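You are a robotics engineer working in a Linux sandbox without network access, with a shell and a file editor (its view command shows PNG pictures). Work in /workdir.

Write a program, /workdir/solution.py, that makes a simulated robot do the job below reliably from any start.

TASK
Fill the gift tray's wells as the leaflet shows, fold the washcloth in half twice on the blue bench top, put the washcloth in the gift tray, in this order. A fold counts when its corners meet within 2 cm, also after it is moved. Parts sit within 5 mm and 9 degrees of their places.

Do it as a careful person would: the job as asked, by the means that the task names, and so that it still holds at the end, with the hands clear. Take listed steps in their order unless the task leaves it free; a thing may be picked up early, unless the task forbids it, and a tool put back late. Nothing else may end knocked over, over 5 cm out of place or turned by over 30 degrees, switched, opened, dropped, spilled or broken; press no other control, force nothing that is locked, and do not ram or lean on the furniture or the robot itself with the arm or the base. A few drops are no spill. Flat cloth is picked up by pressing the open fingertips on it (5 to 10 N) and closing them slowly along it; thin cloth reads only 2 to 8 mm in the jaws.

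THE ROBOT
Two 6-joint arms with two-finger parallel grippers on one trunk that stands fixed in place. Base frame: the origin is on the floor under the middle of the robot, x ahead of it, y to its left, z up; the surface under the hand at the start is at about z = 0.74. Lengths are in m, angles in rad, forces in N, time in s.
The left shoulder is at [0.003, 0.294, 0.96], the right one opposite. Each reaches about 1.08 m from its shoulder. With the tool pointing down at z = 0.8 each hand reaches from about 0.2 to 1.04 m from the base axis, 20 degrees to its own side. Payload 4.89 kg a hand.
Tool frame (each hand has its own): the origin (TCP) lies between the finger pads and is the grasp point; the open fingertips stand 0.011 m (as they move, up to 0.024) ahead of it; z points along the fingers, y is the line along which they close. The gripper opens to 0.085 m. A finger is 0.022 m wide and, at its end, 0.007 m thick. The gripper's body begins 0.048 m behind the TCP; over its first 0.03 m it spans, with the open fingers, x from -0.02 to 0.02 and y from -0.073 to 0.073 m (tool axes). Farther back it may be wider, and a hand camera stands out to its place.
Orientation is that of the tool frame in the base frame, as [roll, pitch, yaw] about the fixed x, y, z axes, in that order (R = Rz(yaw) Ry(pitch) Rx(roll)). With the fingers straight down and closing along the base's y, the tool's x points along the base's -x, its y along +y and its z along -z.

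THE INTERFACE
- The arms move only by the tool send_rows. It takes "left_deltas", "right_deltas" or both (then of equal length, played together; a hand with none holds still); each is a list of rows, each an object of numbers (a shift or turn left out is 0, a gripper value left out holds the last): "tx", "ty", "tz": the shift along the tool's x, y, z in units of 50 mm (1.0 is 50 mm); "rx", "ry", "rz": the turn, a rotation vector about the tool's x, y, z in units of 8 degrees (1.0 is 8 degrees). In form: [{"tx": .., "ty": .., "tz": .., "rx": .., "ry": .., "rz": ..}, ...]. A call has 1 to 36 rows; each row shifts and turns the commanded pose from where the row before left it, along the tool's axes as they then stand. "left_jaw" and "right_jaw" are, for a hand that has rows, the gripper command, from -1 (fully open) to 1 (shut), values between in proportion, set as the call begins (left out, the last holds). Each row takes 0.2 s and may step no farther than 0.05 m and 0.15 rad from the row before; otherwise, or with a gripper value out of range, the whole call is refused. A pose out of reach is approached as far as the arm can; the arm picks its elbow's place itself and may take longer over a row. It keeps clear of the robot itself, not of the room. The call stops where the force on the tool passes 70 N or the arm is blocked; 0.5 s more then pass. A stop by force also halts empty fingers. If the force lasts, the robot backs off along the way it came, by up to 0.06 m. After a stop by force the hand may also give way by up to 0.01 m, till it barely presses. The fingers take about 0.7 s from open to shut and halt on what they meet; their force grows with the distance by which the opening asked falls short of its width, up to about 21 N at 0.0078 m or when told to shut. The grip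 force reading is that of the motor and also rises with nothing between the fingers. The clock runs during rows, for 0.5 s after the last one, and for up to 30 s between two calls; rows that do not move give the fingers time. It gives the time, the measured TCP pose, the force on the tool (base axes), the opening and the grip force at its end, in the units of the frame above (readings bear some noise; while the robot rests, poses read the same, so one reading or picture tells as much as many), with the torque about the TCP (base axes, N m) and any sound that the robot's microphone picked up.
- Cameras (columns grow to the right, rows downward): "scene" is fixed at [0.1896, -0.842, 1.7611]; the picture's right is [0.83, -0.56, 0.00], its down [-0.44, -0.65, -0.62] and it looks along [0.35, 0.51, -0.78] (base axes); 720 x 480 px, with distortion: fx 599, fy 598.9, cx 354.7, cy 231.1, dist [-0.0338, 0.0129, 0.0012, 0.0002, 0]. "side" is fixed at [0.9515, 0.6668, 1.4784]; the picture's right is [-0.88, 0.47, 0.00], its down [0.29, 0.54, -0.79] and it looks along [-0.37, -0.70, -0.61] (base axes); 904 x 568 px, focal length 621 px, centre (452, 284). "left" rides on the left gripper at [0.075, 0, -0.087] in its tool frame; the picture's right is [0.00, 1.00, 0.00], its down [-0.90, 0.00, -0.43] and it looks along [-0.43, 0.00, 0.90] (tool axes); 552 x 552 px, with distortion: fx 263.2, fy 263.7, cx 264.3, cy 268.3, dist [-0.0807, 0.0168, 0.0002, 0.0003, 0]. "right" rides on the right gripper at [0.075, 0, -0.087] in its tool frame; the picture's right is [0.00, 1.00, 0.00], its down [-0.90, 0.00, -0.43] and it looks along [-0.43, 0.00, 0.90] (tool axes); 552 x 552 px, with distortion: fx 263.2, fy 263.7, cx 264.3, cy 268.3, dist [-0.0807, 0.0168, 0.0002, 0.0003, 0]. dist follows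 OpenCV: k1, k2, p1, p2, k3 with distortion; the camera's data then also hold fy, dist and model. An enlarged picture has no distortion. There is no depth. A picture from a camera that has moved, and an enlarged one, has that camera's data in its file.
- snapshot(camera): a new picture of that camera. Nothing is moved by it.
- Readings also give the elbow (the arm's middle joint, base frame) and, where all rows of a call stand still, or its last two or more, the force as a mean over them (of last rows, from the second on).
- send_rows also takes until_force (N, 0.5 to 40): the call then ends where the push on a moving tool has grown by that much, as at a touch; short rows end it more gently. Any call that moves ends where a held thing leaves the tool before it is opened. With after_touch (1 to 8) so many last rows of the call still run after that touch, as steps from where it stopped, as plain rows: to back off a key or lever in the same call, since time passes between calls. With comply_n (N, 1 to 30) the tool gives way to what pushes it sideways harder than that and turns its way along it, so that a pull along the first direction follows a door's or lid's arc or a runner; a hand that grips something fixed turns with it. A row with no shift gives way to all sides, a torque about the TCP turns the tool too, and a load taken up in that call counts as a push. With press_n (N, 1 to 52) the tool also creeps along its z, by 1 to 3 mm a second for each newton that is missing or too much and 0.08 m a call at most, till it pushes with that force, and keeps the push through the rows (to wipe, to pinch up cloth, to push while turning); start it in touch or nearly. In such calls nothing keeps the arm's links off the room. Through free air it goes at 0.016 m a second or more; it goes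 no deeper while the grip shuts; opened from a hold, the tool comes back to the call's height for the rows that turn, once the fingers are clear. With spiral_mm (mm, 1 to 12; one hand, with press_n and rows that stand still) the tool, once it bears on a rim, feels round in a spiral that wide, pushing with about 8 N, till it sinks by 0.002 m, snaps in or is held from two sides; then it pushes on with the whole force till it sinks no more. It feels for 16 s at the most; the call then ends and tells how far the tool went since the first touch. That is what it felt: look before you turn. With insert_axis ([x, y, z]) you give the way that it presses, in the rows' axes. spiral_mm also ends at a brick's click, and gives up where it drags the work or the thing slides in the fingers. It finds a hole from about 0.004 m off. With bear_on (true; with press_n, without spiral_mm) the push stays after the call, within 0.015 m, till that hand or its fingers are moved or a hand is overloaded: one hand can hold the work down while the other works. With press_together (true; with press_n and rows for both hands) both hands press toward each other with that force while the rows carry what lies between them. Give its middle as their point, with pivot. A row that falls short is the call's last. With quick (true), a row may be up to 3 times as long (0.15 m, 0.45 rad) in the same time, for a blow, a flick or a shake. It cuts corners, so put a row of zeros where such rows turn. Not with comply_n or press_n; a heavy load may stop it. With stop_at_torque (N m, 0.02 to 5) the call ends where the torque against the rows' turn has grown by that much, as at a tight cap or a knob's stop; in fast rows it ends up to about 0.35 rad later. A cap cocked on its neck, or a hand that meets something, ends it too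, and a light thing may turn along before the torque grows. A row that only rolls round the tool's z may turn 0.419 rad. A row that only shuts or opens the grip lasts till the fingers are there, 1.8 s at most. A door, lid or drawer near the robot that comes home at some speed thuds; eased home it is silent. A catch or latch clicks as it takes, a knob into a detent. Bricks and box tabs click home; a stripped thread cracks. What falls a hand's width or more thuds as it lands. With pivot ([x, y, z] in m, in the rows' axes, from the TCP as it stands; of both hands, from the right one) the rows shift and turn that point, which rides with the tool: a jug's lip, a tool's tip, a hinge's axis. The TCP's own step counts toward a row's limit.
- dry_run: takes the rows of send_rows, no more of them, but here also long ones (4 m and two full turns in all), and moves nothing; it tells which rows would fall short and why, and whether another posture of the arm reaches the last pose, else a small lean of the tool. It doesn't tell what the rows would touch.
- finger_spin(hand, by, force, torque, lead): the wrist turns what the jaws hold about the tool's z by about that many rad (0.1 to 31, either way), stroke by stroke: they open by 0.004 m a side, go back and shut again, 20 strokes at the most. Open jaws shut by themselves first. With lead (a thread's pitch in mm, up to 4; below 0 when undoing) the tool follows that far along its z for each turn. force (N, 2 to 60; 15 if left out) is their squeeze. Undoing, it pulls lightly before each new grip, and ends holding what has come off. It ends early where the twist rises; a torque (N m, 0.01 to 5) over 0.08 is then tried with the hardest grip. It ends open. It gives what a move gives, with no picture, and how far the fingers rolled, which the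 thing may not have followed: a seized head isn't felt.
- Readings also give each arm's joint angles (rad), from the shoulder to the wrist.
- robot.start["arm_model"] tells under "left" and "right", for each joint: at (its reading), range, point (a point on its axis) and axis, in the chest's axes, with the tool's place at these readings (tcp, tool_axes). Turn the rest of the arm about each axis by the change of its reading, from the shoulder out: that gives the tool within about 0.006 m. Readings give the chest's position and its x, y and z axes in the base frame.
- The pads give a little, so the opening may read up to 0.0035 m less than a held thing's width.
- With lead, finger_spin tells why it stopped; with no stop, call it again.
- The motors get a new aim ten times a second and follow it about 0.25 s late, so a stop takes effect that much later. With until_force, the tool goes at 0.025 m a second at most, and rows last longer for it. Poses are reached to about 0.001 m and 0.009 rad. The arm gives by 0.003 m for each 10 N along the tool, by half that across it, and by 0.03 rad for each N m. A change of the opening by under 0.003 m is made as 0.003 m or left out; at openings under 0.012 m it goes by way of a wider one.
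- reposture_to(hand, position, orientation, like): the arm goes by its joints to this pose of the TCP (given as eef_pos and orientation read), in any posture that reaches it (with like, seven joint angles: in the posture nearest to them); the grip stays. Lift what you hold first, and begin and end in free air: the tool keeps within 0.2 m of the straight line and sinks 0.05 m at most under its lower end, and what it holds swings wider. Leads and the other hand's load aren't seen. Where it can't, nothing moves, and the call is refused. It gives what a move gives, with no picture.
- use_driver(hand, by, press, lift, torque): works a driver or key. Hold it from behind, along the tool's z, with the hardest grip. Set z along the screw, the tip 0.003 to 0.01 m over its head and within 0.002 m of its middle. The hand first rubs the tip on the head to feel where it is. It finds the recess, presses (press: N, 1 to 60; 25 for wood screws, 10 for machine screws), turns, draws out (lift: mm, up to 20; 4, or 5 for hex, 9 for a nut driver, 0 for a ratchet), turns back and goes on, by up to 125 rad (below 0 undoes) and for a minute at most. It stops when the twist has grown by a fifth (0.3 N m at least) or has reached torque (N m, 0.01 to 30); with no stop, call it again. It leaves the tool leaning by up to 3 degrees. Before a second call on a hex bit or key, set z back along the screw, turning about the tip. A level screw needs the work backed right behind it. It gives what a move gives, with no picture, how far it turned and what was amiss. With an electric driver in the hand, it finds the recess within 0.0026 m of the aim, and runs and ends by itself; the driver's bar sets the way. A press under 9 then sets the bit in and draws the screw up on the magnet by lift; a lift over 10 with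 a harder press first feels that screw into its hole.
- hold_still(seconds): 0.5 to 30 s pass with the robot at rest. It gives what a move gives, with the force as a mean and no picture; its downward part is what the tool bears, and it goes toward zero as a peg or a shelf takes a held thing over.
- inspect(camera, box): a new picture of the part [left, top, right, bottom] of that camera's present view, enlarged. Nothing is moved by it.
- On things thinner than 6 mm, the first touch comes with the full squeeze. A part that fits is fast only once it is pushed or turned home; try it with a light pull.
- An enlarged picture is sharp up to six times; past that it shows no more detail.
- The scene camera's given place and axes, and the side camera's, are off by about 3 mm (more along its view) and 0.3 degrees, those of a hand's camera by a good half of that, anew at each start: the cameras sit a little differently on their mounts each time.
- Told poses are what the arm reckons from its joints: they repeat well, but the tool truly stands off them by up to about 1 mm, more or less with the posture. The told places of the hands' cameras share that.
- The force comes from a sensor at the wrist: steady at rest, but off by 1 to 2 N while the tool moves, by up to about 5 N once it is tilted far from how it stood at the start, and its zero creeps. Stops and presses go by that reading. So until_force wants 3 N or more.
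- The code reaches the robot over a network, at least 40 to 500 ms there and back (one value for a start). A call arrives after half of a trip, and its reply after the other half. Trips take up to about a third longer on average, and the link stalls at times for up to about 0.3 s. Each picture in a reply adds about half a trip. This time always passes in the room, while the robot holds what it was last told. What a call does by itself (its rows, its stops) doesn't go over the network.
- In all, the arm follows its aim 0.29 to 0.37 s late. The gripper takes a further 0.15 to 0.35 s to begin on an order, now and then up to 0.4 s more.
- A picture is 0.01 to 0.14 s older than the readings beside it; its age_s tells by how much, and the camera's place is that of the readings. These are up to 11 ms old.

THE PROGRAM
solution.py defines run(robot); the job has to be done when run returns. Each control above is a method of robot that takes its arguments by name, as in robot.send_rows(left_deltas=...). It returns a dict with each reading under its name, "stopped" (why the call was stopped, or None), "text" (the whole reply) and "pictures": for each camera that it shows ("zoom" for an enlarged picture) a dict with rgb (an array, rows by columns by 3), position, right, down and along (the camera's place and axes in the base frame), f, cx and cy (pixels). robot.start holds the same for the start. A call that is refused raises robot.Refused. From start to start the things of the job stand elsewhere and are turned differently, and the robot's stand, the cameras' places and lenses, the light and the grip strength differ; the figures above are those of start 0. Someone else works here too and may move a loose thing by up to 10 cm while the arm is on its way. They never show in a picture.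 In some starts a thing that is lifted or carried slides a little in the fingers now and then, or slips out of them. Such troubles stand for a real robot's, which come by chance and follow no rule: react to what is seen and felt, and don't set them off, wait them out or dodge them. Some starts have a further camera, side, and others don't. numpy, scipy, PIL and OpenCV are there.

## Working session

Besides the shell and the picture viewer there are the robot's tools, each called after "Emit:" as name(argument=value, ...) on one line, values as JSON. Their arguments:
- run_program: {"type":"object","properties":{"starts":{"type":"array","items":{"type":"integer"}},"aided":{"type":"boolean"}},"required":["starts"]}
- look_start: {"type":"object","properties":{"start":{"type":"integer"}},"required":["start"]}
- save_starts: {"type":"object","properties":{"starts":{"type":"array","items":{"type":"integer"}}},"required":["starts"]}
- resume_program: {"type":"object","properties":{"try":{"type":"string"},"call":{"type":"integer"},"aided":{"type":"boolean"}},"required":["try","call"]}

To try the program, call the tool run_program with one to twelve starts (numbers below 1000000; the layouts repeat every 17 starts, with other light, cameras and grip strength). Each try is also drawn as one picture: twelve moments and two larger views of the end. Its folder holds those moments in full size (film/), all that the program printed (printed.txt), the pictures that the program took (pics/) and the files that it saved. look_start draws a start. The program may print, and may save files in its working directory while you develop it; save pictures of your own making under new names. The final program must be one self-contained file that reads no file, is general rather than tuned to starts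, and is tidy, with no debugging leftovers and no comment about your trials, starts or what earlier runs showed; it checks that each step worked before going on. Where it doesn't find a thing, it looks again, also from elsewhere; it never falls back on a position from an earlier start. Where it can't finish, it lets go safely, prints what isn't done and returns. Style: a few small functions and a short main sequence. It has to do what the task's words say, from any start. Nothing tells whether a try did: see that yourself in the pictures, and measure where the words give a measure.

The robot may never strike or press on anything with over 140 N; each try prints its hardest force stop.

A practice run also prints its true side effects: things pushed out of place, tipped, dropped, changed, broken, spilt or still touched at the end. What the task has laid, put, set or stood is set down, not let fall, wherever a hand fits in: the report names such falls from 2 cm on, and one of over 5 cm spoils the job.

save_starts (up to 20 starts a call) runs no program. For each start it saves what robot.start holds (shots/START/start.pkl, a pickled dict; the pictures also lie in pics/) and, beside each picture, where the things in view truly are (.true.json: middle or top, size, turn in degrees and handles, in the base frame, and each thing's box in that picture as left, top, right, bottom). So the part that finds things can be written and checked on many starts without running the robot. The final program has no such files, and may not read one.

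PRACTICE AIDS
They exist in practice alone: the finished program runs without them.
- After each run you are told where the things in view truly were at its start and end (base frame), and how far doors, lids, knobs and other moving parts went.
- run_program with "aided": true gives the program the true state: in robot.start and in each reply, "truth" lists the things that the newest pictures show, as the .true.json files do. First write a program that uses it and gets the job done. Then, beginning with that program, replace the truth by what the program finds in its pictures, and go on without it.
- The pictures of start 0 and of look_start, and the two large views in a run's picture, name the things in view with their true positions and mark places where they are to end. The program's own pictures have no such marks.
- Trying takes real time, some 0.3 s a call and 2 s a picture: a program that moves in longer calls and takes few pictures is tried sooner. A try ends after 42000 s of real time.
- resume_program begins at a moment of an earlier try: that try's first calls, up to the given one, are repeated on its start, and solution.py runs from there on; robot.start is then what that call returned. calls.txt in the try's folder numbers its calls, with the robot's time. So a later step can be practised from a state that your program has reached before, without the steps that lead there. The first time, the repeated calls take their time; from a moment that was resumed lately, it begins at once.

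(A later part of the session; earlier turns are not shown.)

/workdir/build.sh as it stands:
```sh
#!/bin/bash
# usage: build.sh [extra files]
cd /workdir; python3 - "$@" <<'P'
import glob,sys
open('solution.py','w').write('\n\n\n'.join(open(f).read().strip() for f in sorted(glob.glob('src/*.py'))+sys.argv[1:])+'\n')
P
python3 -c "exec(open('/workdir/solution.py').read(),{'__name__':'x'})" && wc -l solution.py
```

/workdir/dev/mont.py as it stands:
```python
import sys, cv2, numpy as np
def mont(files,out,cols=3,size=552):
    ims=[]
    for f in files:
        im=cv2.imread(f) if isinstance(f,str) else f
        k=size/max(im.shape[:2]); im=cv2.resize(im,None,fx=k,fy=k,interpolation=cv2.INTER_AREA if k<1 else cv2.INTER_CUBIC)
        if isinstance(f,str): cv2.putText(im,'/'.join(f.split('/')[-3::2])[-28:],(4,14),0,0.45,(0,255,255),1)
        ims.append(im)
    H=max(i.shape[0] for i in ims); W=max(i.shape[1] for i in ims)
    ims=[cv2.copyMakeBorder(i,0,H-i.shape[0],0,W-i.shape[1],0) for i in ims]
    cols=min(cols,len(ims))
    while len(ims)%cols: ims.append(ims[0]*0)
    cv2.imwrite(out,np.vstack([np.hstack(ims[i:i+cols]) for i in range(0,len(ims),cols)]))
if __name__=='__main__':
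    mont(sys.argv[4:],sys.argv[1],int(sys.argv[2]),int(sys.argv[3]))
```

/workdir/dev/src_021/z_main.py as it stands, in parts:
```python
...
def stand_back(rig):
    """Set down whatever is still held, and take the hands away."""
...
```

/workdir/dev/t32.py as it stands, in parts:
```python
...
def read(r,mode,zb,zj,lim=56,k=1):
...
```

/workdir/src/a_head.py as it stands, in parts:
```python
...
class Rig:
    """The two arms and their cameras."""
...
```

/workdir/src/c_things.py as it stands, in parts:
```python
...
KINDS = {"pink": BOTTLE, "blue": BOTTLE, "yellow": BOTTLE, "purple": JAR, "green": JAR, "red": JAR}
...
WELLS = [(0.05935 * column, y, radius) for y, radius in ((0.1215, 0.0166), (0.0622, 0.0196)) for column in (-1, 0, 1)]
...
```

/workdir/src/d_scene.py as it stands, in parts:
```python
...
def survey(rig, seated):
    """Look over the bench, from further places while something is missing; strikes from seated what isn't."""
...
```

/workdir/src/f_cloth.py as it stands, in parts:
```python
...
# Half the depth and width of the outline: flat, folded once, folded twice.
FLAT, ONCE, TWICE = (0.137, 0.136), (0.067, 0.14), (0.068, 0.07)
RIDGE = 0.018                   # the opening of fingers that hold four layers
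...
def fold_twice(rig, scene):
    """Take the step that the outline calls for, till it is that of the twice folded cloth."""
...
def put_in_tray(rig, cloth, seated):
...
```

```bash
cd /workdir && python3 dev/ct.py 026; grep '> lowest' runs/026*/log.txt | cut -c15-; python3 dev/mont.py /tmp/m.png 6 260 $(for d in runs/026_start*; do ls $d/pics/*zoom.png | tail -1; done)
```

```text
2861 v0 [18.5] | g85 1,-5 0,-3 2,8 t68 S14 | g17 5,-6 5,-8 21,-11 t07 S24 | g85 3,-6 4,-8 5,6 t81 S15 
2864 v0 [21.7] | g85 1,-5 0,-1 0,9 t68 S15 | g18 4,-3 0,1 12,-5 t02 S14 | g85 4,-1 0,0 0,14 t79 S17 
2858 v0 [20.4] | g85 2,-5 -2,-2 -1,9 t68 S15 | g18 3,-3 0,-8 12,-9 t03 S15 | g85 2,-6 -2,-10 -3,5 t78 S16 
2866 v0 [19.1] | g85 1,-8 -2,-5 4,4 t69 S13 | g18 -1,-2 -6,-2 11,-8 t04 S19 | g85 -2,0 -6,-2 0,11 t74 S15 
2863 v0 [19.5] | g85 2,-5 -1,-3 1,10 t68 S16 | g18 1,0 0,-5 9,-5 t02 S11 | g85 0,0 -3,-3 -1,11 t72 S16 
2872 v0 [19.5] | g85 2,-3 -3,-1 0,14 t69 S18 | g18 0,-1 0,-7 2,-3 t02 S7 | g85 0,2 -1,-1 0,14 t8 S16 
2870 v0 [20.7] | g85 2,-6 0,-6 5,2 t69 S11 | g18 1,-3 0,-4 13,-3 t02 S14 | g85 2,-4 0,-4 7,6 t75 S13 
2860 v0 [22.1] | g85 2,-5 0,-5 2,5 t68 S11 | g18 0,-6 2,-10 10,-8 t08 S14 | g85 -1,0 0,-5 0,8 t8 S14 
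2857 v0 [19.5] | g85 0,-5 -2,-4 1,9 t68 S15 | g16 0,-1 -1,-4 5,0 t99 S8 | g85 0,0 -3,-1 0,11 t73 S13 
2867 v0 [21.6] | g85 2,-6 -2,-4 1,7 t68 S14 | g19 3,-6 3,-11 11,-5 t05 S12 | g85 0,-3 0,-7 1,6 t86 S14 
2869 v0 [22.4] | g85 1,-6 -3,-4 2,4 t69 S11 | g19 0,-2 -9,0 7,-10 t03 S20 | g85 0,-2 -5,-2 -2,8 t74 S12 
2019 v10 [18.4] | g85 0,-3 0,-5 0,10 t68 S16 | g17 -1,-1 -2,-6 -5,4 t01 S11 | g85 -3,0 -5,-4 -5,9 t79 S15 
2019/log.txt:> lowest_layer 5.4 true [4.4, 1.2, -0.7, 14.8]
2857/log.txt:> lowest_layer 5.9 true [4.7, -0.7, 0.1, 14.6]
2858/log.txt:> lowest_layer 5.6 true [2.8, -2.3, -0.1, 11.9]
2860/log.txt:> lowest_layer 4.8 true [4.1, -1.9, -0.9, 9.1]
2861/log.txt:> lowest_layer 4.5 true [2.2, -2.9, -0.8, 11.1]
2863/log.txt:> lowest_layer 5.2 true [2.6, -2.6, -1.4, 13.5]
2864/log.txt:> lowest_layer 5.2 true [2.7, -2.4, 0.7, 12.6]
2866/log.txt:> lowest_layer 5.7 true [5.0, -3.1, -0.9, 9.9]
2867/log.txt:> lowest_layer 6.3 true [4.4, -2.0, -0.3, 12.3]
2869/log.txt:> lowest_layer 6.1 true [3.0, -3.5, -1.5, 7.7]
2870/log.txt:> lowest_layer 7.4 true [5.2, -1.6, -0.9, 7.9]
2872/log.txt:> lowest_layer 4.2 true [1.2, -2.0, -0.6, 15.3]
```

View /tmp/m.png

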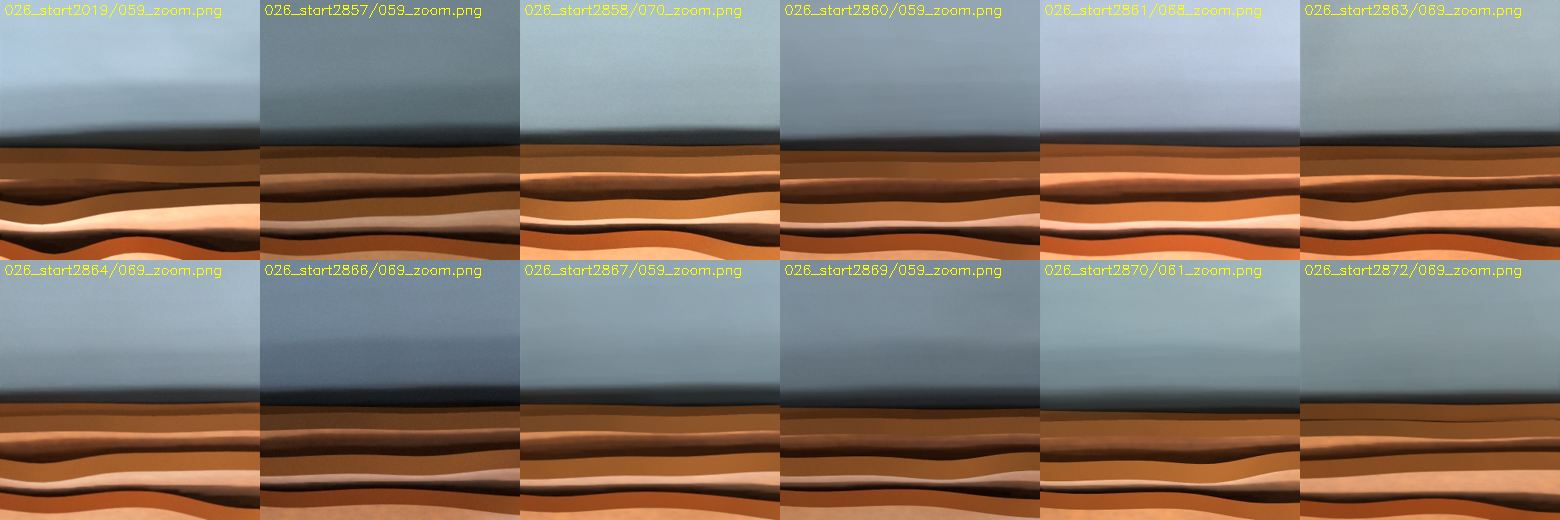

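```bash
cd /workdir && m=$(grep -m1 '> fit_wells' runs/025_start2019/log.txt | sed 's/.*mis [0-9.]* \(\[[^]]*\]\).*/\1/'); cat > dev/resB.py <<E
def run(robot):
    rig=Rig(robot); rig.mount['right']=np.array($m)/1e3
    seated=dict(zip(KINDS,WELLS)); scene=survey(rig,seated)
    try: put_in_tray(rig, fold_twice(rig, scene), seated)
    except Trouble as t: print('Stopped',t)
    stand_back(rig)
E
./build.sh dev/resB.py dev/hook.py
```

```text
1115 solution.py
```

Emit:
resume_program(try="025_start2019", call=312, aided=true)

```text
start 2019: the program ran to its end; ended at 735 s after 37 calls; force stops 0; side effects: none; picture: runs/027_start2019/film.png
truly, at the start (base frame, m): gift tray middle [0.752, -0.518, 0.756], turned -168.0 degrees; shampoo miniature middle [0.747, 0.211, 0.784], turned -40.0 degrees; cologne miniature middle [0.855, 0.144, 0.784], turned 28.0 degrees; lotion miniature middle [0.675, 0.137, 0.784], turned 100.0 degrees; bath salt jar middle [0.574, 0.087, 0.766], turned -29.0 degrees; face cream jar middle [0.629, 0.209, 0.766], turned 112.0 degrees; body scrub jar middle [0.543, 0.257, 0.766], turned -51.0 degrees; washcloth middle [0.66, -0.12, 0.743], its own corners [[0.496, -0.015, 0.743], [0.554, -0.284, 0.743], [0.826, -0.227, 0.743], [0.769, 0.045, 0.744]], 100% lying open; blue bench top top [0.78, -0.15, 0.74], turned 90.0 degrees; gift tray top [0.739, -0.457, 0.745], turned -168.0 degrees
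truly, at the end (base frame, m): gift tray middle [0.753, -0.518, 0.756], turned -168.0 degrees; shampoo miniature middle [0.838, -0.625, 0.789], turned -167.0 degrees; cologne miniature middle [0.779, -0.637, 0.789], turned -170.0 degrees; lotion miniature middle [0.72, -0.65, 0.789], turned -168.0 degrees; bath salt jar middle [0.824, -0.567, 0.771], turned -167.0 degrees; face cream jar middle [0.765, -0.58, 0.771], turned -166.0 degrees; body scrub jar middle [0.708, -0.592, 0.771], turned -167.0 degrees; washcloth middle [0.75, -0.452, 0.757], its own corners [[0.678, -0.402, 0.768], [0.682, -0.397, 0.748], [0.679, -0.397, 0.754], [0.663, -0.402, 0.758]], 26% lying open; blue bench top top [0.78, -0.15, 0.74], turned 90.0 degrees; gift tray top [0.739, -0.457, 0.745], turned -168.0 degrees
```

```bash
cd /workdir && grep '^>' runs/027_start2019/log.txt | cut -c1-200; python3 dev/ct.py 027 x; python3 dev/mont.py /tmp/m.png 2 500 $(ls runs/027_start2019/pics/*zoom.png | tail -1) $(ls runs/027_start2019/pics/*right.png | tail -1)
```

```text
> survey tray [753.0, -519.1] 191.5 parts {}
> find_cloth [617.0, -203.9] yaw 15.4 size [134.7, 141.1] true [[-65.4, -56.7], [-70.0, -54.4], [-70.8, -57.3], [-67.8, -72.6]]
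> survey tray [753.3, -519.3] 191.8 parts {}
> lowest_layer 16.5 true [16.2, 13.3, -2.1, 13.9]
> lies_as_measured True
> pinch True [19.6]
> find_cloth [752.9, -453.8] yaw 11.2 size [153.5, 140.1] true [[-63.3, 65.4], [-58.4, 69.5], [-61.4, 70.1], [-78.0, 68.3]]
2019 v10 [19.6] | g85 0,-2 2,-18 4,-2 t73 S18 | g20 1,-2 8,-16 11,-6 t89 S19 | g19 0,-12 0,-21 6,-23 t95 S25 | g17 0,-11 0,-20 5,-19 t98 S20 | g17 0,-9 0,-18 5,-14 t27 S18 | g16 -1,0 3,-16 5,-5 t S17 | g16 0,0 3,-16 5,-4 t99 S17 | g30 0,0 3,-16 5,-4 t97 S17 | g41 -1,0 2,-16 5,-3 t95 S17 | g52 0,0 2,-15 5,-2 t89 S16 | g63 0,0 2,-15 5,-2 t81 S16 | g75 0,-2 2,-18 7,-5 t8 S19 | g86 0,-1 1,-18 7,-5 t79 S19 | g85 0,-2 1,-19 4,-4 t77 S20 ["he washcloth's folds have shift"]
```

View /tmp/m.png

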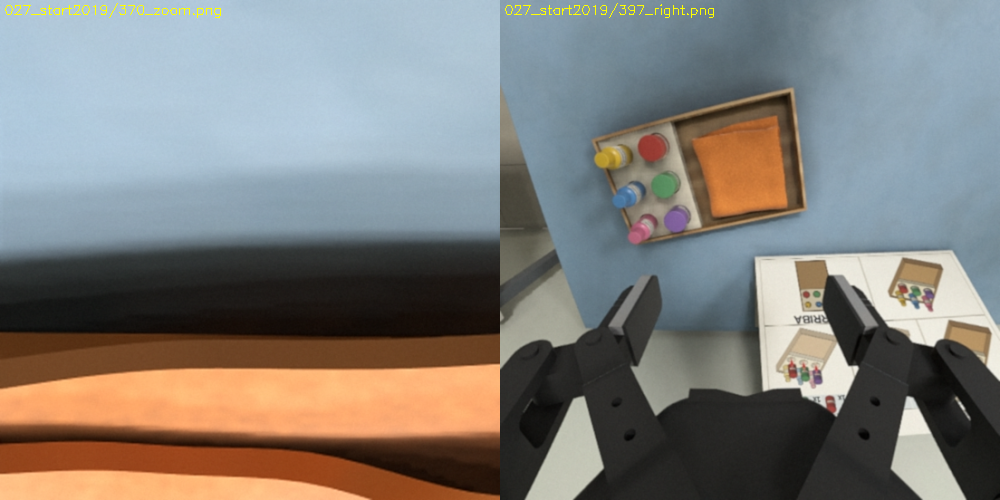

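```bash
cd /workdir && python3 - <<'E'
p='src/f_cloth.py'; s=open(p).read()
s=s.replace("(0.067, 0.14), (0.068, 0.07)","(0.067, 0.14), (0.07, 0.07)")
open(p,'w').write(s)
E
rm -rf dev/src_027; cp -r src dev/src_027; ./build.sh; awk 'length>120{print FILENAME": "FNR": "length}' src/*.py; python3 -m pyflakes solution.py 2>&1 | head; python3 - <<'E'
import re,ast
s=open('/workdir/solution.py').read(); t=ast.parse(s)
names=[n.name for n in ast.walk(t) if isinstance(n,(ast.FunctionDef,ast.ClassDef))]+[x.id for n in t.body if isinstance(n,ast.Assign) for tg in n.targets for x in ast.walk(tg) if isinstance(x,ast.Name)]
print([n for n in set(names) if len(re.findall(r'\b%s\b'%n,s))<2])
print(sorted([(n.end_lineno-n.lineno+1,n.name) for n in ast.walk(t) if isinstance(n,ast.FunctionDef)])[-6:])
E
sed -n '/handling cloth/,$p' solution.py
```

```text
1040 solution.py
python3.13: No module named pyflakes
['run']
[(17, 'find_part'), (17, 'insert'), (18, 'carry_to_tray'), (18, 'fit_wells'), (19, 'straighten'), (23, 'survey')]
# ---------------------------------------------------------------- handling cloth

# Half the depth and width of the outline: flat, folded once, folded twice.
FLAT, ONCE, TWICE = (0.137, 0.136), (0.067, 0.14), (0.07, 0.07)
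RIDGE = 0.018                   # the opening of fingers that hold four layers


def measure_cloth(rig, near):
    """The cloth's outline as seen from right above, looked for at this place first."""
    for _ in range(4):
        rig.approach("right", leaned_to_reach("right", pose(near + [0.02, 0], 1.08, 0), 0.34))
        cloth = find_cloth(rig.look("right"))
        if cloth and np.linalg.norm(cloth.xy - near) < 0.03:
            return cloth
        near = (cloth or survey(rig, {}).cloth).xy
    raise Trouble("can't make out the washcloth")


def measures(cloth, half):
    return abs(cloth.half - half).max() < 0.008


def lies_as_measured(view, cloth):
    """Whether the picture shows the cloth within its outline, and the bench beyond it."""
    def beyond(colour, z):
        return cloth.outside(view.hit(np.argwhere(view.mask(colour))[::7, ::-1], z))

    cloth_beyond = np.min([beyond("cloth", BENCH + z) for z in (0, 0.015, 0.03)], 0)
    wrong = (abs(cloth_beyond - 0.025) < 0.02).sum() + (beyond("bench", BENCH) < -0.008).sum()
    return wrong < 0.03 * len(cloth_beyond)


def touch_down(rig, cloth, places, gap, force):
    """Press the open fingertips on the cloth, unless it has been moved meanwhile."""
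    above = {hand: leaned_to_reach(hand, raised(at, CARRY)) for hand, at in places.items()}
    rig.move({hand: [at] for hand, at in {**PARK, **above}.items()}, gap=gap)
    rig.move({hand: [raised(at, 0.83), at] for hand, at in places.items()}, step=0.03)
    if not lies_as_measured(rig.look("right"), cloth):
        rig.rise(places, CARRY)
        return False
    rig.grip(places, gap, still=5, press_n=force)
    return True


def stroke(rig, hands, start, end, force, drift):
    """Change the opening step by step while pressing; with a drift of one half, one finger stays put."""
    places = {hand: rig.pose(hand) for hand in hands}
    for gap in np.linspace(start, end, int(abs(start - end) / 0.013) + 2)[1:]:
        shift = drift * (start - max(gap, RIDGE))
        rig.move({hand: [pose(at[:2] + turned((0, shift), at[3]), rig.pose(hand)[2], at[3], at[4:])]
                  for hand, at in places.items()}, gap=gap, still=1 if gap else 2, press_n=force)


def pinch(rig, cloth, places, gap, force, least, drift=0):
    """Gather the cloth between the fingers; tells whether each hand holds at least this much."""
    if not touch_down(rig, cloth, places, gap, force):
        return False
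    stroke(rig, places, gap, 0, force, drift)
    if all(rig.gap(hand) > least for hand in places):
        return True
    stroke(rig, places, RIDGE, gap, force, drift)
    rig.rise(places, CARRY)
    return False


# ---------------------------------------------------------------- folding

def swing_over(rig, ends, height, gap):
    """Carry a pinched edge over in an arc, with the fingers turning toward the crease, and lay it down."""
    def arc(*stages):
        return {hand: [tip_pose(at[:2] + share * (ends[hand] - at[:2]), BENCH + z, at[3],
                                lean * toward(angle_of(at[:2] - ends[hand]))) for share, z, lean in stages]
                for hand, at in starts.items()}

    starts = {hand: rig.pose(hand) for hand in ends}
    rig.move(arc((0.05, 0.033, 0), (0.25, 0.82 * height, 0.1), (0.52, height, 0.3), (0.79, 0.73 * height, 0.5)), 0.02)
    rig.move(arc((1, 0.026, 0.6)), 0.015)
    rig.grip(ends, gap)
    rig.move(arc((1.27, 0.055, 0.6), (1.27, 0.15, 0.3)), 0.03)


def grips_across(cloth, u, v):
    """A pose for each hand, on its own side, with the fingers closing along u and the camera outside."""
    return {hand: pose(cloth.at(u, side * v), 0.772, cloth.yaw - side * np.pi / 2) for hand, side in SIDE.items()}


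def far_edge_grips(cloth):
    """The outer fingers stand just beyond the edge, so that they push it into the pinch."""
    return grips_across(cloth, cloth.half[0] - 0.013, cloth.half[1] - 0.03)


def room_to_fold(cloth, obstacles, front):
    """The least that is to spare at this place: of reach, of bench, and round the hands in both folds."""
    grips, left = far_edge_grips(cloth), toward(cloth.yaw + np.pi / 2)
    swung = tip_pose(cloth.at(-0.075, -0.15), BENCH + 0.04, cloth.yaw, 0.6 * left)
    return min(*(spare_reach(hand, at) for hand, at in grips.items()),
               *(cloth.at(-0.14, v)[0] - front + 0.01 for v in (-0.14, 0.14)),
               *(clearance(at, 0.05, obstacles) - 0.015 for at in (*grips.values(), swung)))


def slide(rig, cloth, scene):
    """Slide the flat cloth, squared, to the nearest place with room to fold it."""
    obstacles, front = scene.obstacles(), scene.front
    goal = max((Cloth(xy, 0, cloth.half) for xy in np.mgrid[0.55:0.8:0.01, -0.1:0.2:0.01].reshape(2, -1).T),
               key=lambda goal: min(room_to_fold(goal, obstacles, front), 0.015)
               - 0.01 * np.linalg.norm(goal.xy - cloth.xy))
    if touch_down(rig, cloth, grips_across(cloth, -0.07, 0.1), 0.03, 5):
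        ends = grips_across(goal, -0.07, 0.1)
        rig.move({hand: [raised(at, rig.pose(hand)[2])] for hand, at in ends.items()}, 0.006, press_n=5)
        rig.rise(SIDE, CARRY)
    return goal.xy


def fold_toward_robot(rig, cloth):
    """The upper half lands a little to the right, as it will be the inner one in the second fold."""
    depth, width = cloth.half
    if pinch(rig, cloth, far_edge_grips(cloth), 0.037, 7, 0.002):
        ends = {hand: cloth.at(0.042 - depth, side * (width - 0.03) - 0.007) for hand, side in SIDE.items()}
        swing_over(rig, ends, 0.088, 0.03)
    return cloth.at(-0.06, 0)


def fold_to_the_right(rig, cloth):
    depth, width = cloth.half
    if pinch(rig, cloth, {"right": pose(cloth.at(0.05 - depth, width - 0.028), 0.776, cloth.yaw)}, 0.05, 10, 0.005):
        swing_over(rig, {"right": cloth.at(0.047 - depth, 0.06 - width)}, 0.067, 0.05)
    return cloth.at(0, -0.06)


def fold_twice(rig, scene):
    """Take the step that the outline calls for, till it is that of the twice folded cloth."""
    near = scene.cloth.xy
    for _ in range(10):
        cloth = measure_cloth(rig, near)
        if measures(cloth, TWICE):
            return cloth
        if measures(cloth, ONCE):
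            near = fold_to_the_right(rig, cloth)
        elif not measures(cloth, FLAT):
            raise Trouble("the washcloth lies crooked")
        elif room_to_fold(cloth, scene.obstacles(), scene.front) > 0:
            near = fold_toward_robot(rig, cloth)
        else:
            near = slide(rig, cloth, scene)
    raise Trouble("the washcloth doesn't fold")


# ---------------------------------------------------------------- putting it in the tray

def lowest_layer(rig, cloth):
    """How far the lowest layer ends short of the open edge of the outline, as seen aslant."""
    edge, left = cloth.at(-0.02, -cloth.half[1]), toward(cloth.yaw + np.pi / 2)
    rig.approach("right", pose(edge - 0.15 * left, HOVER, cloth.yaw + np.pi / 2, 0.6 * left))
    view = rig.zoom("right", np.array([*edge, BENCH]), 0.06)
    back = (view.hit(np.argwhere(view.mask("cloth"))[:, ::-1], BENCH) - edge) @ left
    return np.clip(np.percentile(back, 0.5), 0, 0.02) if len(back) else 0.005


def laying_path(tray, grip):
    """Set the crease down first and the open edge last, across the compartment in the easier direction."""
    def path(yaw):
        end, back = tray.at(COMPARTMENT) + turned(grip + (0, 0.047), yaw), toward(yaw + np.pi / 2)
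        return [tip_pose(end + behind * back, FLOOR + z, yaw, -lean * back) for behind, z, lean in (
            (0.046, 0.22, 0.25), (0.046, 0.065, 0.25), (0.025, 0.052, 0.5), (0.008, 0.055, 0.5),
            (0, 0.05, 0.5), (0, 0.03, 0.4), (0, 0.02, 0))]

    def ease(at):
        turn = twist("right", at)
        return min(spare_reach("right", at), WRIST_RANGE - 0.2 - turn, 0.01) - 0.003 * turn

    best = max((path(tray.yaw + turn) for turn in (-np.pi / 2, np.pi / 2)), key=lambda path: min(map(ease, path)))
    return [leaned_to_reach("right", at, TIP) for at in best]


def carry_to_tray(rig, cloth, tray):
    """Pinch all four layers along their open edge, lay them in the tray and smooth the pinch out again."""
    grip = (0.055, 0.0575 + lowest_layer(rig, cloth)) - cloth.half
    if not pinch(rig, cloth, {"right": tip_pose(cloth.at(*grip), 0.76, cloth.yaw)}, OPEN, 10, 0.016, drift=0.5):
        return cloth.xy
    here = rig.pose("right")[:2]
    rig.go("right", *(pose(here + turned((0, v), cloth.yaw), z, cloth.yaw)
                      for v, z in ((0.008, 0.805), (0.025, 0.822), (0.03, 0.99))), step=0.025)
    path = laying_path(tray, grip)
    rig.go("right", path[0], step=0.035)
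    if rig.gap("right") < 0.002:
        return cloth.xy
    rig.go("right", *path[1:5], step=0.015)
    rig.go("right", *path[5:], step=0.008)
    rig.grip(["right"], None, still=4, press_n=11)
    stroke(rig, ["right"], RIDGE, OPEN, 11, drift=0.65)
    rig.rise(["right"], CARRY)
    return tray.at(COMPARTMENT)


def put_in_tray(rig, cloth, seated):
    for _ in range(4):
        tray = survey(rig, seated).tray
        cloth = measure_cloth(rig, carry_to_tray(rig, cloth, tray))
        if not measures(cloth, TWICE):
            raise Trouble("the washcloth's folds have shifted")
        if np.linalg.norm(cloth.xy - tray.at(COMPARTMENT)) < 0.035:
            return
        if tray.outside(cloth.xy) < 0.05:
            raise Trouble("the washcloth lies over the tray's rim")
    raise Trouble("can't pinch all layers of the washcloth")


# ---------------------------------------------------------------- the job

def stand_back(rig):
    """Set down whatever is still held, and take the hands away."""
    for hand in SIDE:
        if rig.reading[hand + "_grasp_force"] > 10 and rig.gap(hand) > 0.002:
            rig.go(hand, raised(rig.pose(hand), BENCH), step=0.005, until_force=4)
            rig.grip([hand], min(rig.gap(hand) + SLACK, OPEN))
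    rig.rise(SIDE, 1.1)
    rig.move({hand: [at] for hand, at in PARK.items()})


def run(robot):
    rig, seated = Rig(robot), {}
    to_do = ["fill the wells", "fold the washcloth twice", "put it in the tray"]
    try:
        calibrate(rig)
        scene = fill_wells(rig, read_leaflet(rig), seated)
        to_do.pop(0)
        cloth = fold_twice(rig, scene)
        to_do.pop(0)
        put_in_tray(rig, cloth, seated)
    except (Trouble, robot.Refused) as trouble:
        print(f"Stopped: {trouble}. Not done: {', '.join(to_do)}.")
    stand_back(rig)
```

```bash
cd /workdir && ls runs | tail -5 && ./build.sh && wc -l solution.py && python -c "import ast;ast.parse(open('solution.py').read())" && cat solution.py | sed -n 1,330p
```

```text
026_start2867
026_start2869
026_start2870
026_start2872
027_start2019
1040 solution.py
1040 solution.py
"""Fill the gift tray as the leaflet shows, fold the washcloth twice and lay it in the tray.

A pose is [x, y, z, yaw, lean x, lean y]. At yaw 0 the fingers point down with the camera toward
the robot; the lean is the level direction the fingers tip toward, its length the angle.
"""
from dataclasses import dataclass, replace
from itertools import chain, product

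import cv2
import numpy as np
from scipy.optimize import least_squares
from scipy.spatial.transform import Rotation

BENCH = 0.74
TIP = 0.023                     # from the TCP to the ends of nearly shut fingers
OPEN = 0.085
SIDE = {"left": 1, "right": -1}
WRIST_RANGE = 3.0


class Trouble(Exception):
    """A step that can't be finished."""


# ---------------------------------------------------------------- geometry

def toward(angle):
    return np.array([np.cos(angle), np.sin(angle)])


def angle_of(vector):
    return np.arctan2(vector[1], vector[0])


def wrap(angle, period=2 * np.pi):
    return (angle + period / 2) % period - period / 2


def turned(points, angle):
    c, s = np.cos(angle), np.sin(angle)
    return np.asarray(points) @ np.array([[c, s], [-s, c]])


def pose(xy, z, yaw, lean=(0, 0)):
    return np.array([*xy, z, yaw, *lean], float)


def raised(at, z):
    return pose(at[:2], z, at[3], at[4:])


def axes(at):
    turn = Rotation.from_rotvec([at[5], -at[4], 0]) * Rotation.from_euler("z", at[3])
    return turn.as_matrix() * [-1, 1, -1]


def pose_with(position, tool_axes):
    fingers = tool_axes[:, 2]
    lean = toward(angle_of(fingers)) * np.arccos(np.clip(-fingers[2], -1, 1))
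    back = Rotation.from_rotvec([-lean[1], lean[0], 0]).apply(-tool_axes[:, 0])
    return np.array([*position, angle_of(back), *lean])


def tip_pose(xy, z, yaw, lean=(0, 0)):
    """The pose that puts the fingertips, not the TCP, at this place."""
    at = pose(xy, z, yaw, lean)
    at[:3] -= TIP * axes(at)[:, 2]
    return at


def arm_plane(hand, at):
    """The heading of the arm, and its wrist as seen from the shoulder."""
    wrist = at[:3] - 0.242 * axes(at)[:, 2] - [0.06, 0.42 * SIDE[hand], 0.96]
    return angle_of(wrist) + SIDE[hand] * np.arcsin(0.133 / max(np.hypot(*wrist[:2]), 0.14)), wrist


def spare_reach(hand, at):
    heading, wrist = arm_plane(hand, at)
    out = np.append(toward(heading), 0)
    link = np.cross(np.cross([0, 0, 1], out), axes(at)[:, 2])
    joint = wrist + 0.1 * link / np.linalg.norm(link)
    return 0.80 - np.hypot(joint @ out, joint[2])


def twist(hand, at):
    """How far the wrist has to turn from its middle."""
    return abs(wrap(at[3] - arm_plane(hand, at)[0]))


def in_wrist_range(hand, at, limit=WRIST_RANGE):
    """The same pose, with its yaw written the way round that the wrist can turn."""
    heading = arm_plane(hand, at)[0]
    return pose(at[:2], at[2], heading + np.clip(wrap(at[3] - heading), -limit, limit), at[4:])


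def outward(hand, xy):
    return angle_of(np.subtract(xy, [0.06, 0.42 * SIDE[hand]]))


def leaned_to_reach(hand, at, ahead=0):
    """The pose, tipped away from the shoulder as far as reaching it needs, about a point ahead of the TCP."""
    at, pivot = at.copy(), at[:3] + ahead * axes(at)[:, 2]
    while spare_reach(hand, at) < 0 and np.hypot(*at[4:]) < 0.9:
        at[4:] += 0.05 * toward(outward(hand, at[:2]))
        at[:3] = pivot - ahead * axes(at)[:, 2]
    return at


# ---------------------------------------------------------------- the arms

PARK = {hand: pose((0.52, 0.56 * side), 1.15, 0) for hand, side in SIDE.items()}


class Rig:
    """The two arms and their cameras."""

    def __init__(self, robot):
        self.robot, self.reading = robot, robot.start
        self.mount = {hand: np.zeros(6) for hand in SIDE}
        self.tint, self.last_look = {}, {}

    def pose(self, hand):
        at = pose_with(self.reading[hand + "_eef_pos"],
                       Rotation.from_euler("xyz", self.reading[hand + "_orientation"]).as_matrix())
        return in_wrist_range(hand, at, np.pi)

    def gap(self, hand):
        return self.reading[hand + "_finger_gap"]

    def rows(self, hand, path, step):
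        rows, here = [], self.pose(hand)
        for goal in (in_wrist_range(hand, at) for at in path):
            way = goal - here
            count = max(np.linalg.norm(way[:3]) / step, (abs(way[3]) + np.hypot(*way[4:])) / 0.135, 1)
            for there in np.linspace(here, goal, int(np.ceil(count)) + 1)[1:]:
                shift = axes(here).T @ (there - here)[:3] / 0.05
                turn = Rotation.from_matrix(axes(here).T @ axes(there)).as_rotvec() / np.radians(8)
                rows.append(dict(zip(("tx", "ty", "tz", "rx", "ry", "rz"), map(float, [*shift, *turn]))))
                here = there
        return rows

    def move(self, paths, step=0.045, gap=None, still=0, **options):
        """Lead each hand along its list of poses; tells why it was stopped, if it was."""
        rows = {hand: self.rows(hand, path, step) for hand, path in paths.items()}
        count = max(map(len, rows.values())) + still
        if gap is not None:
            options.update({hand + "_jaw": float(1 - 2 * gap / OPEN) for hand in paths})
        for first in range(0, count, 36):
            deltas = {hand + "_deltas": (some + [{"tx": 0.0}] * (count - len(some)))[first:first + 36]
                      for hand, some in rows.items()}
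            self.reading = self.robot.send_rows(**deltas, **options)
            if self.reading["stopped"]:
                break
        return self.reading["stopped"]

    def go(self, hand, *path, **options):
        return self.move({hand: path}, **options)

    def grip(self, hands, gap, still=1, **options):
        return self.move({hand: [] for hand in hands}, gap=gap, still=still, **options)

    def approach(self, hand, at, **options):
        """Go there while the other arm stands back."""
        return self.move({**{other: [PARK[other]] for other in SIDE}, hand: [leaned_to_reach(hand, at)]}, **options)

    def rise(self, hands, z):
        paths = {hand: [leaned_to_reach(hand, raised(self.pose(hand), z))] for hand in hands}
        return self.move(paths, step=0.03)

    def look(self, hand):
        picture = self.robot.snapshot(camera=hand)["pictures"][hand]
        if hand not in self.tint:
            self.tint[hand] = bench_tint(View(picture, self.mount[hand]))
        view = View(picture, self.mount[hand], self.tint[hand])
        self.last_look[hand] = view, self.pose(hand)
        return view

    def zoom(self, hand, spot, size):
        """An enlarged picture that shows this many metres round a spot."""
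        (view, then), now = self.last_look[hand], self.pose(hand)
        spot = then[:3] + axes(then) @ axes(now).T @ (spot - now[:3])
        half = min(view.scale(spot) * size / 2, 200)
        middle = np.clip(view.pixels(spot), half, len(view.rgb) - half)
        reply = self.robot.inspect(camera=hand, box=[int(edge) for edge in (*(middle - half), *(middle + half))])
        return View(reply["pictures"]["zoom"], self.mount[hand], self.tint[hand])


# ---------------------------------------------------------------- pictures

# Colours as they differ from the bench's, in the plane of log(r/g) and log(b/g):
# the direction in degrees, its tolerance, and the least and greatest distance.
COLOURS = {
    "pink": (12, 13, 0.33, 9), "blue": (147, 30, 0.15, 9), "yellow": (-75, 12, 0.4, 9),
    "purple": (42, 15, 0.2, 9), "green": (-122, 25, 0.22, 9), "red": (-13, 11, 0.45, 9),
    "cloth": (-47, 12, 0.72, 9), "tray": (-47, 16, 0.14, 0.72), "wood": (-48, 14, 0.42, 0.72),
    "bench": (0, 180, 0, 0.09),
}
FAN = toward(np.linspace(0, 2 * np.pi, 32, endpoint=False))


def tints(rgb):
    level = np.log(cv2.GaussianBlur(rgb.astype(np.float32), (0, 0), 0.7) + 4)
    return level[..., [0, 2]] - level[..., [1]]


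class View:
    """One picture, freed of distortion, with the place of its camera."""

    def __init__(self, picture, mount, bench=0):
        self.focal = np.array([picture["f"], picture.get("fy", picture["f"])])
        self.middle = np.array([picture["cx"], picture["cy"]])
        lens = np.vstack([np.column_stack([np.diag(self.focal), self.middle]), [0, 0, 1]])
        self.rgb = cv2.undistort(picture["rgb"], lens, np.array(picture.get("dist", np.zeros(5))))
        self.tint = tints(self.rgb) - bench
        self.told = np.array([picture[key] for key in ("position", "right", "down", "along")])
        self.remount(mount)

    def remount(self, mount):
        self.place = self.told[0] + mount[:3] @ self.told[1:]
        self.axes = Rotation.from_rotvec(mount[3:]).as_matrix() @ self.told[1:]

    def pixels(self, points):
        seen = (points - self.place) @ self.axes.T
        return seen[..., :2] / np.maximum(seen[..., 2:], 0.01) * self.focal + self.middle

    def hit(self, pixels, z):
        """Where the rays through these pixels meet the level plane z."""
        rays = ((pixels - self.middle) / self.focal) @ self.axes[:2] + self.axes[2]
        return self.place[:2] + rays[..., :2] * (z - self.place[2]) / np.minimum(rays[..., 2:], -0.05)

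    def scale(self, point):
        """Pixels to the metre at this point."""
        return self.focal[0] / max((point - self.place) @ self.axes[2], 0.01)

    def sample(self, image, points):
        where = self.pixels(points).astype(np.float32)
        return cv2.remap(image.astype(np.float32), where[..., 0], where[..., 1], cv2.INTER_LINEAR)

    def mask(self, colour):
        hue, tolerance, least, most = COLOURS[colour]
        off = wrap(np.degrees(np.arctan2(self.tint[..., 1], self.tint[..., 0])) - hue, 360)
        size = np.linalg.norm(self.tint, axis=2)
        found = (abs(off) <= tolerance) & (size > least) & (size < most) & (self.rgb.max(2) > 40)
        return cv2.morphologyEx(found.astype(np.uint8), cv2.MORPH_OPEN, np.ones((3, 3)))

    def blobs(self, mask, bridge=0, most=5):
        """The pixels of each patch, the largest first; patches this many metres apart count as one."""
        width = 1 + int(bridge * self.focal[0] / (self.place[2] - BENCH))
        count, labels = cv2.connectedComponents(cv2.dilate(mask, np.ones((width, width))))
        labels *= mask
        sizes = np.bincount(labels.ravel(), minlength=count)
        return [np.argwhere(labels == i)[:, ::-1] for i in 1 + np.argsort(-sizes[1:])[:most] if sizes[i] > 15]


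def bench_tint(view):
    """The tint of the bench: the commonest among the bluer half of what lies in front of the robot."""
    ground = np.mgrid[0.55:0.85:60j, -0.5:0.5:200j, BENCH:BENCH:1j].T[0]
    tint = view.sample(view.tint, ground)[view.sample(view.rgb[..., 1], ground) > 50]
    middle = np.median(tint[tint @ [-1, 1] > np.median(tint @ [-1, 1])], 0)
    return np.median(tint[np.linalg.norm(tint - middle, axis=1) < 0.1], 0)


def fit_outline(view, blob, body, guess):
    """Fit a convex body, given as body(values), to a patch that may lack a bit; gives values and misfit."""
    extent = (blob @ FAN).max(0) + 0.5
    pixel = 1 / view.scale(body(np.array(guess)).points().mean(0))

    def errors(values):
        error = (view.pixels(body(values).points()) @ FAN).max(0) - extent
        return (error - np.clip(np.median(error), -1, 1.5)) * pixel

    rough = least_squares(errors, guess, loss="soft_l1", f_scale=0.0005, x_scale=0.01)
    fit = least_squares(errors, rough.x, loss="cauchy", f_scale=1.5 * pixel, x_scale=0.01)
    return fit.x, np.mean(abs(np.minimum(fit.fun, 0.003 + 4 * pixel)))


# ---------------------------------------------------------------- bottles and jars

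@dataclass
class Kind:
    rings: list                 # radius and height of the rings that span its shape
    width: float
    height: float
    label_height: float
    grip_height: float          # of the TCP over its foot


BOTTLE = Kind([(0.016, 0.001), (0.016, 0.04), (0.016, 0.064), (0.0103, 0.088)], 0.032, 0.088, 0.051, 0.055)
JAR = Kind([(0.018, 0.001), (0.018, 0.025), (0.019, 0.04), (0.019, 0.052)], 0.038, 0.052, 0.026, 0.049)
KINDS = {"pink": BOTTLE, "blue": BOTTLE, "yellow": BOTTLE, "purple": JAR, "green": JAR, "red": JAR}
PAPER = (0.18, -0.145)          # the tint of the labels
BARE_HEIGHT = 0.036             # where both kinds show their own colour
LABEL_SPAN = 1.23               # from the middle of a label to its edge


@dataclass
class Part:
    colour: str
    xy: np.ndarray              # of its middle
    z: float                    # of what it rests on
    yaw: float = 0              # the way its label faces; if it lies, the way its top does
    lying: bool = False

    @property
    def kind(self):
        return KINDS[self.colour]

    def frame(self):
        middle = np.array([*self.xy, self.z + (self.kind.width if self.lying else self.kind.height) / 2])
        return middle, Rotation.from_euler("yz", [np.pi / 2 * self.lying, self.yaw]).as_matrix()

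    def points(self):
        """Points on its surface, but for what a well hides."""
        middle, turn = self.frame()
        rings = [np.column_stack([r * FAN.T, np.full(32, z - self.kind.height / 2)]) for r, z in self.kind.rings]
        points = middle + np.vstack(rings) @ turn.T
        if self.z == FLOOR and not self.lying:
            points[:, 2] = np.maximum(points[:, 2], INSERT)
        return points


def find_part(views, colour, levels):
    """The part that best explains a near patch of this colour; levels(xy) lists what it may rest on."""
    fits = []
    for view, blob in ((view, blob) for view in views for blob in view.blobs(view.mask(colour), bridge=0.02)):
        spots = view.hit(blob, BENCH + 0.03)
        if not 0.0004 < cv2.contourArea(cv2.convexHull(spots.astype(np.float32))) < 0.012:
            continue
        length = angle_of(np.linalg.eigh(np.cov(spots.T))[1][:, 1])
        for z, heading in product(levels(spots.mean(0)), ([], [length], [length + np.pi])):
```

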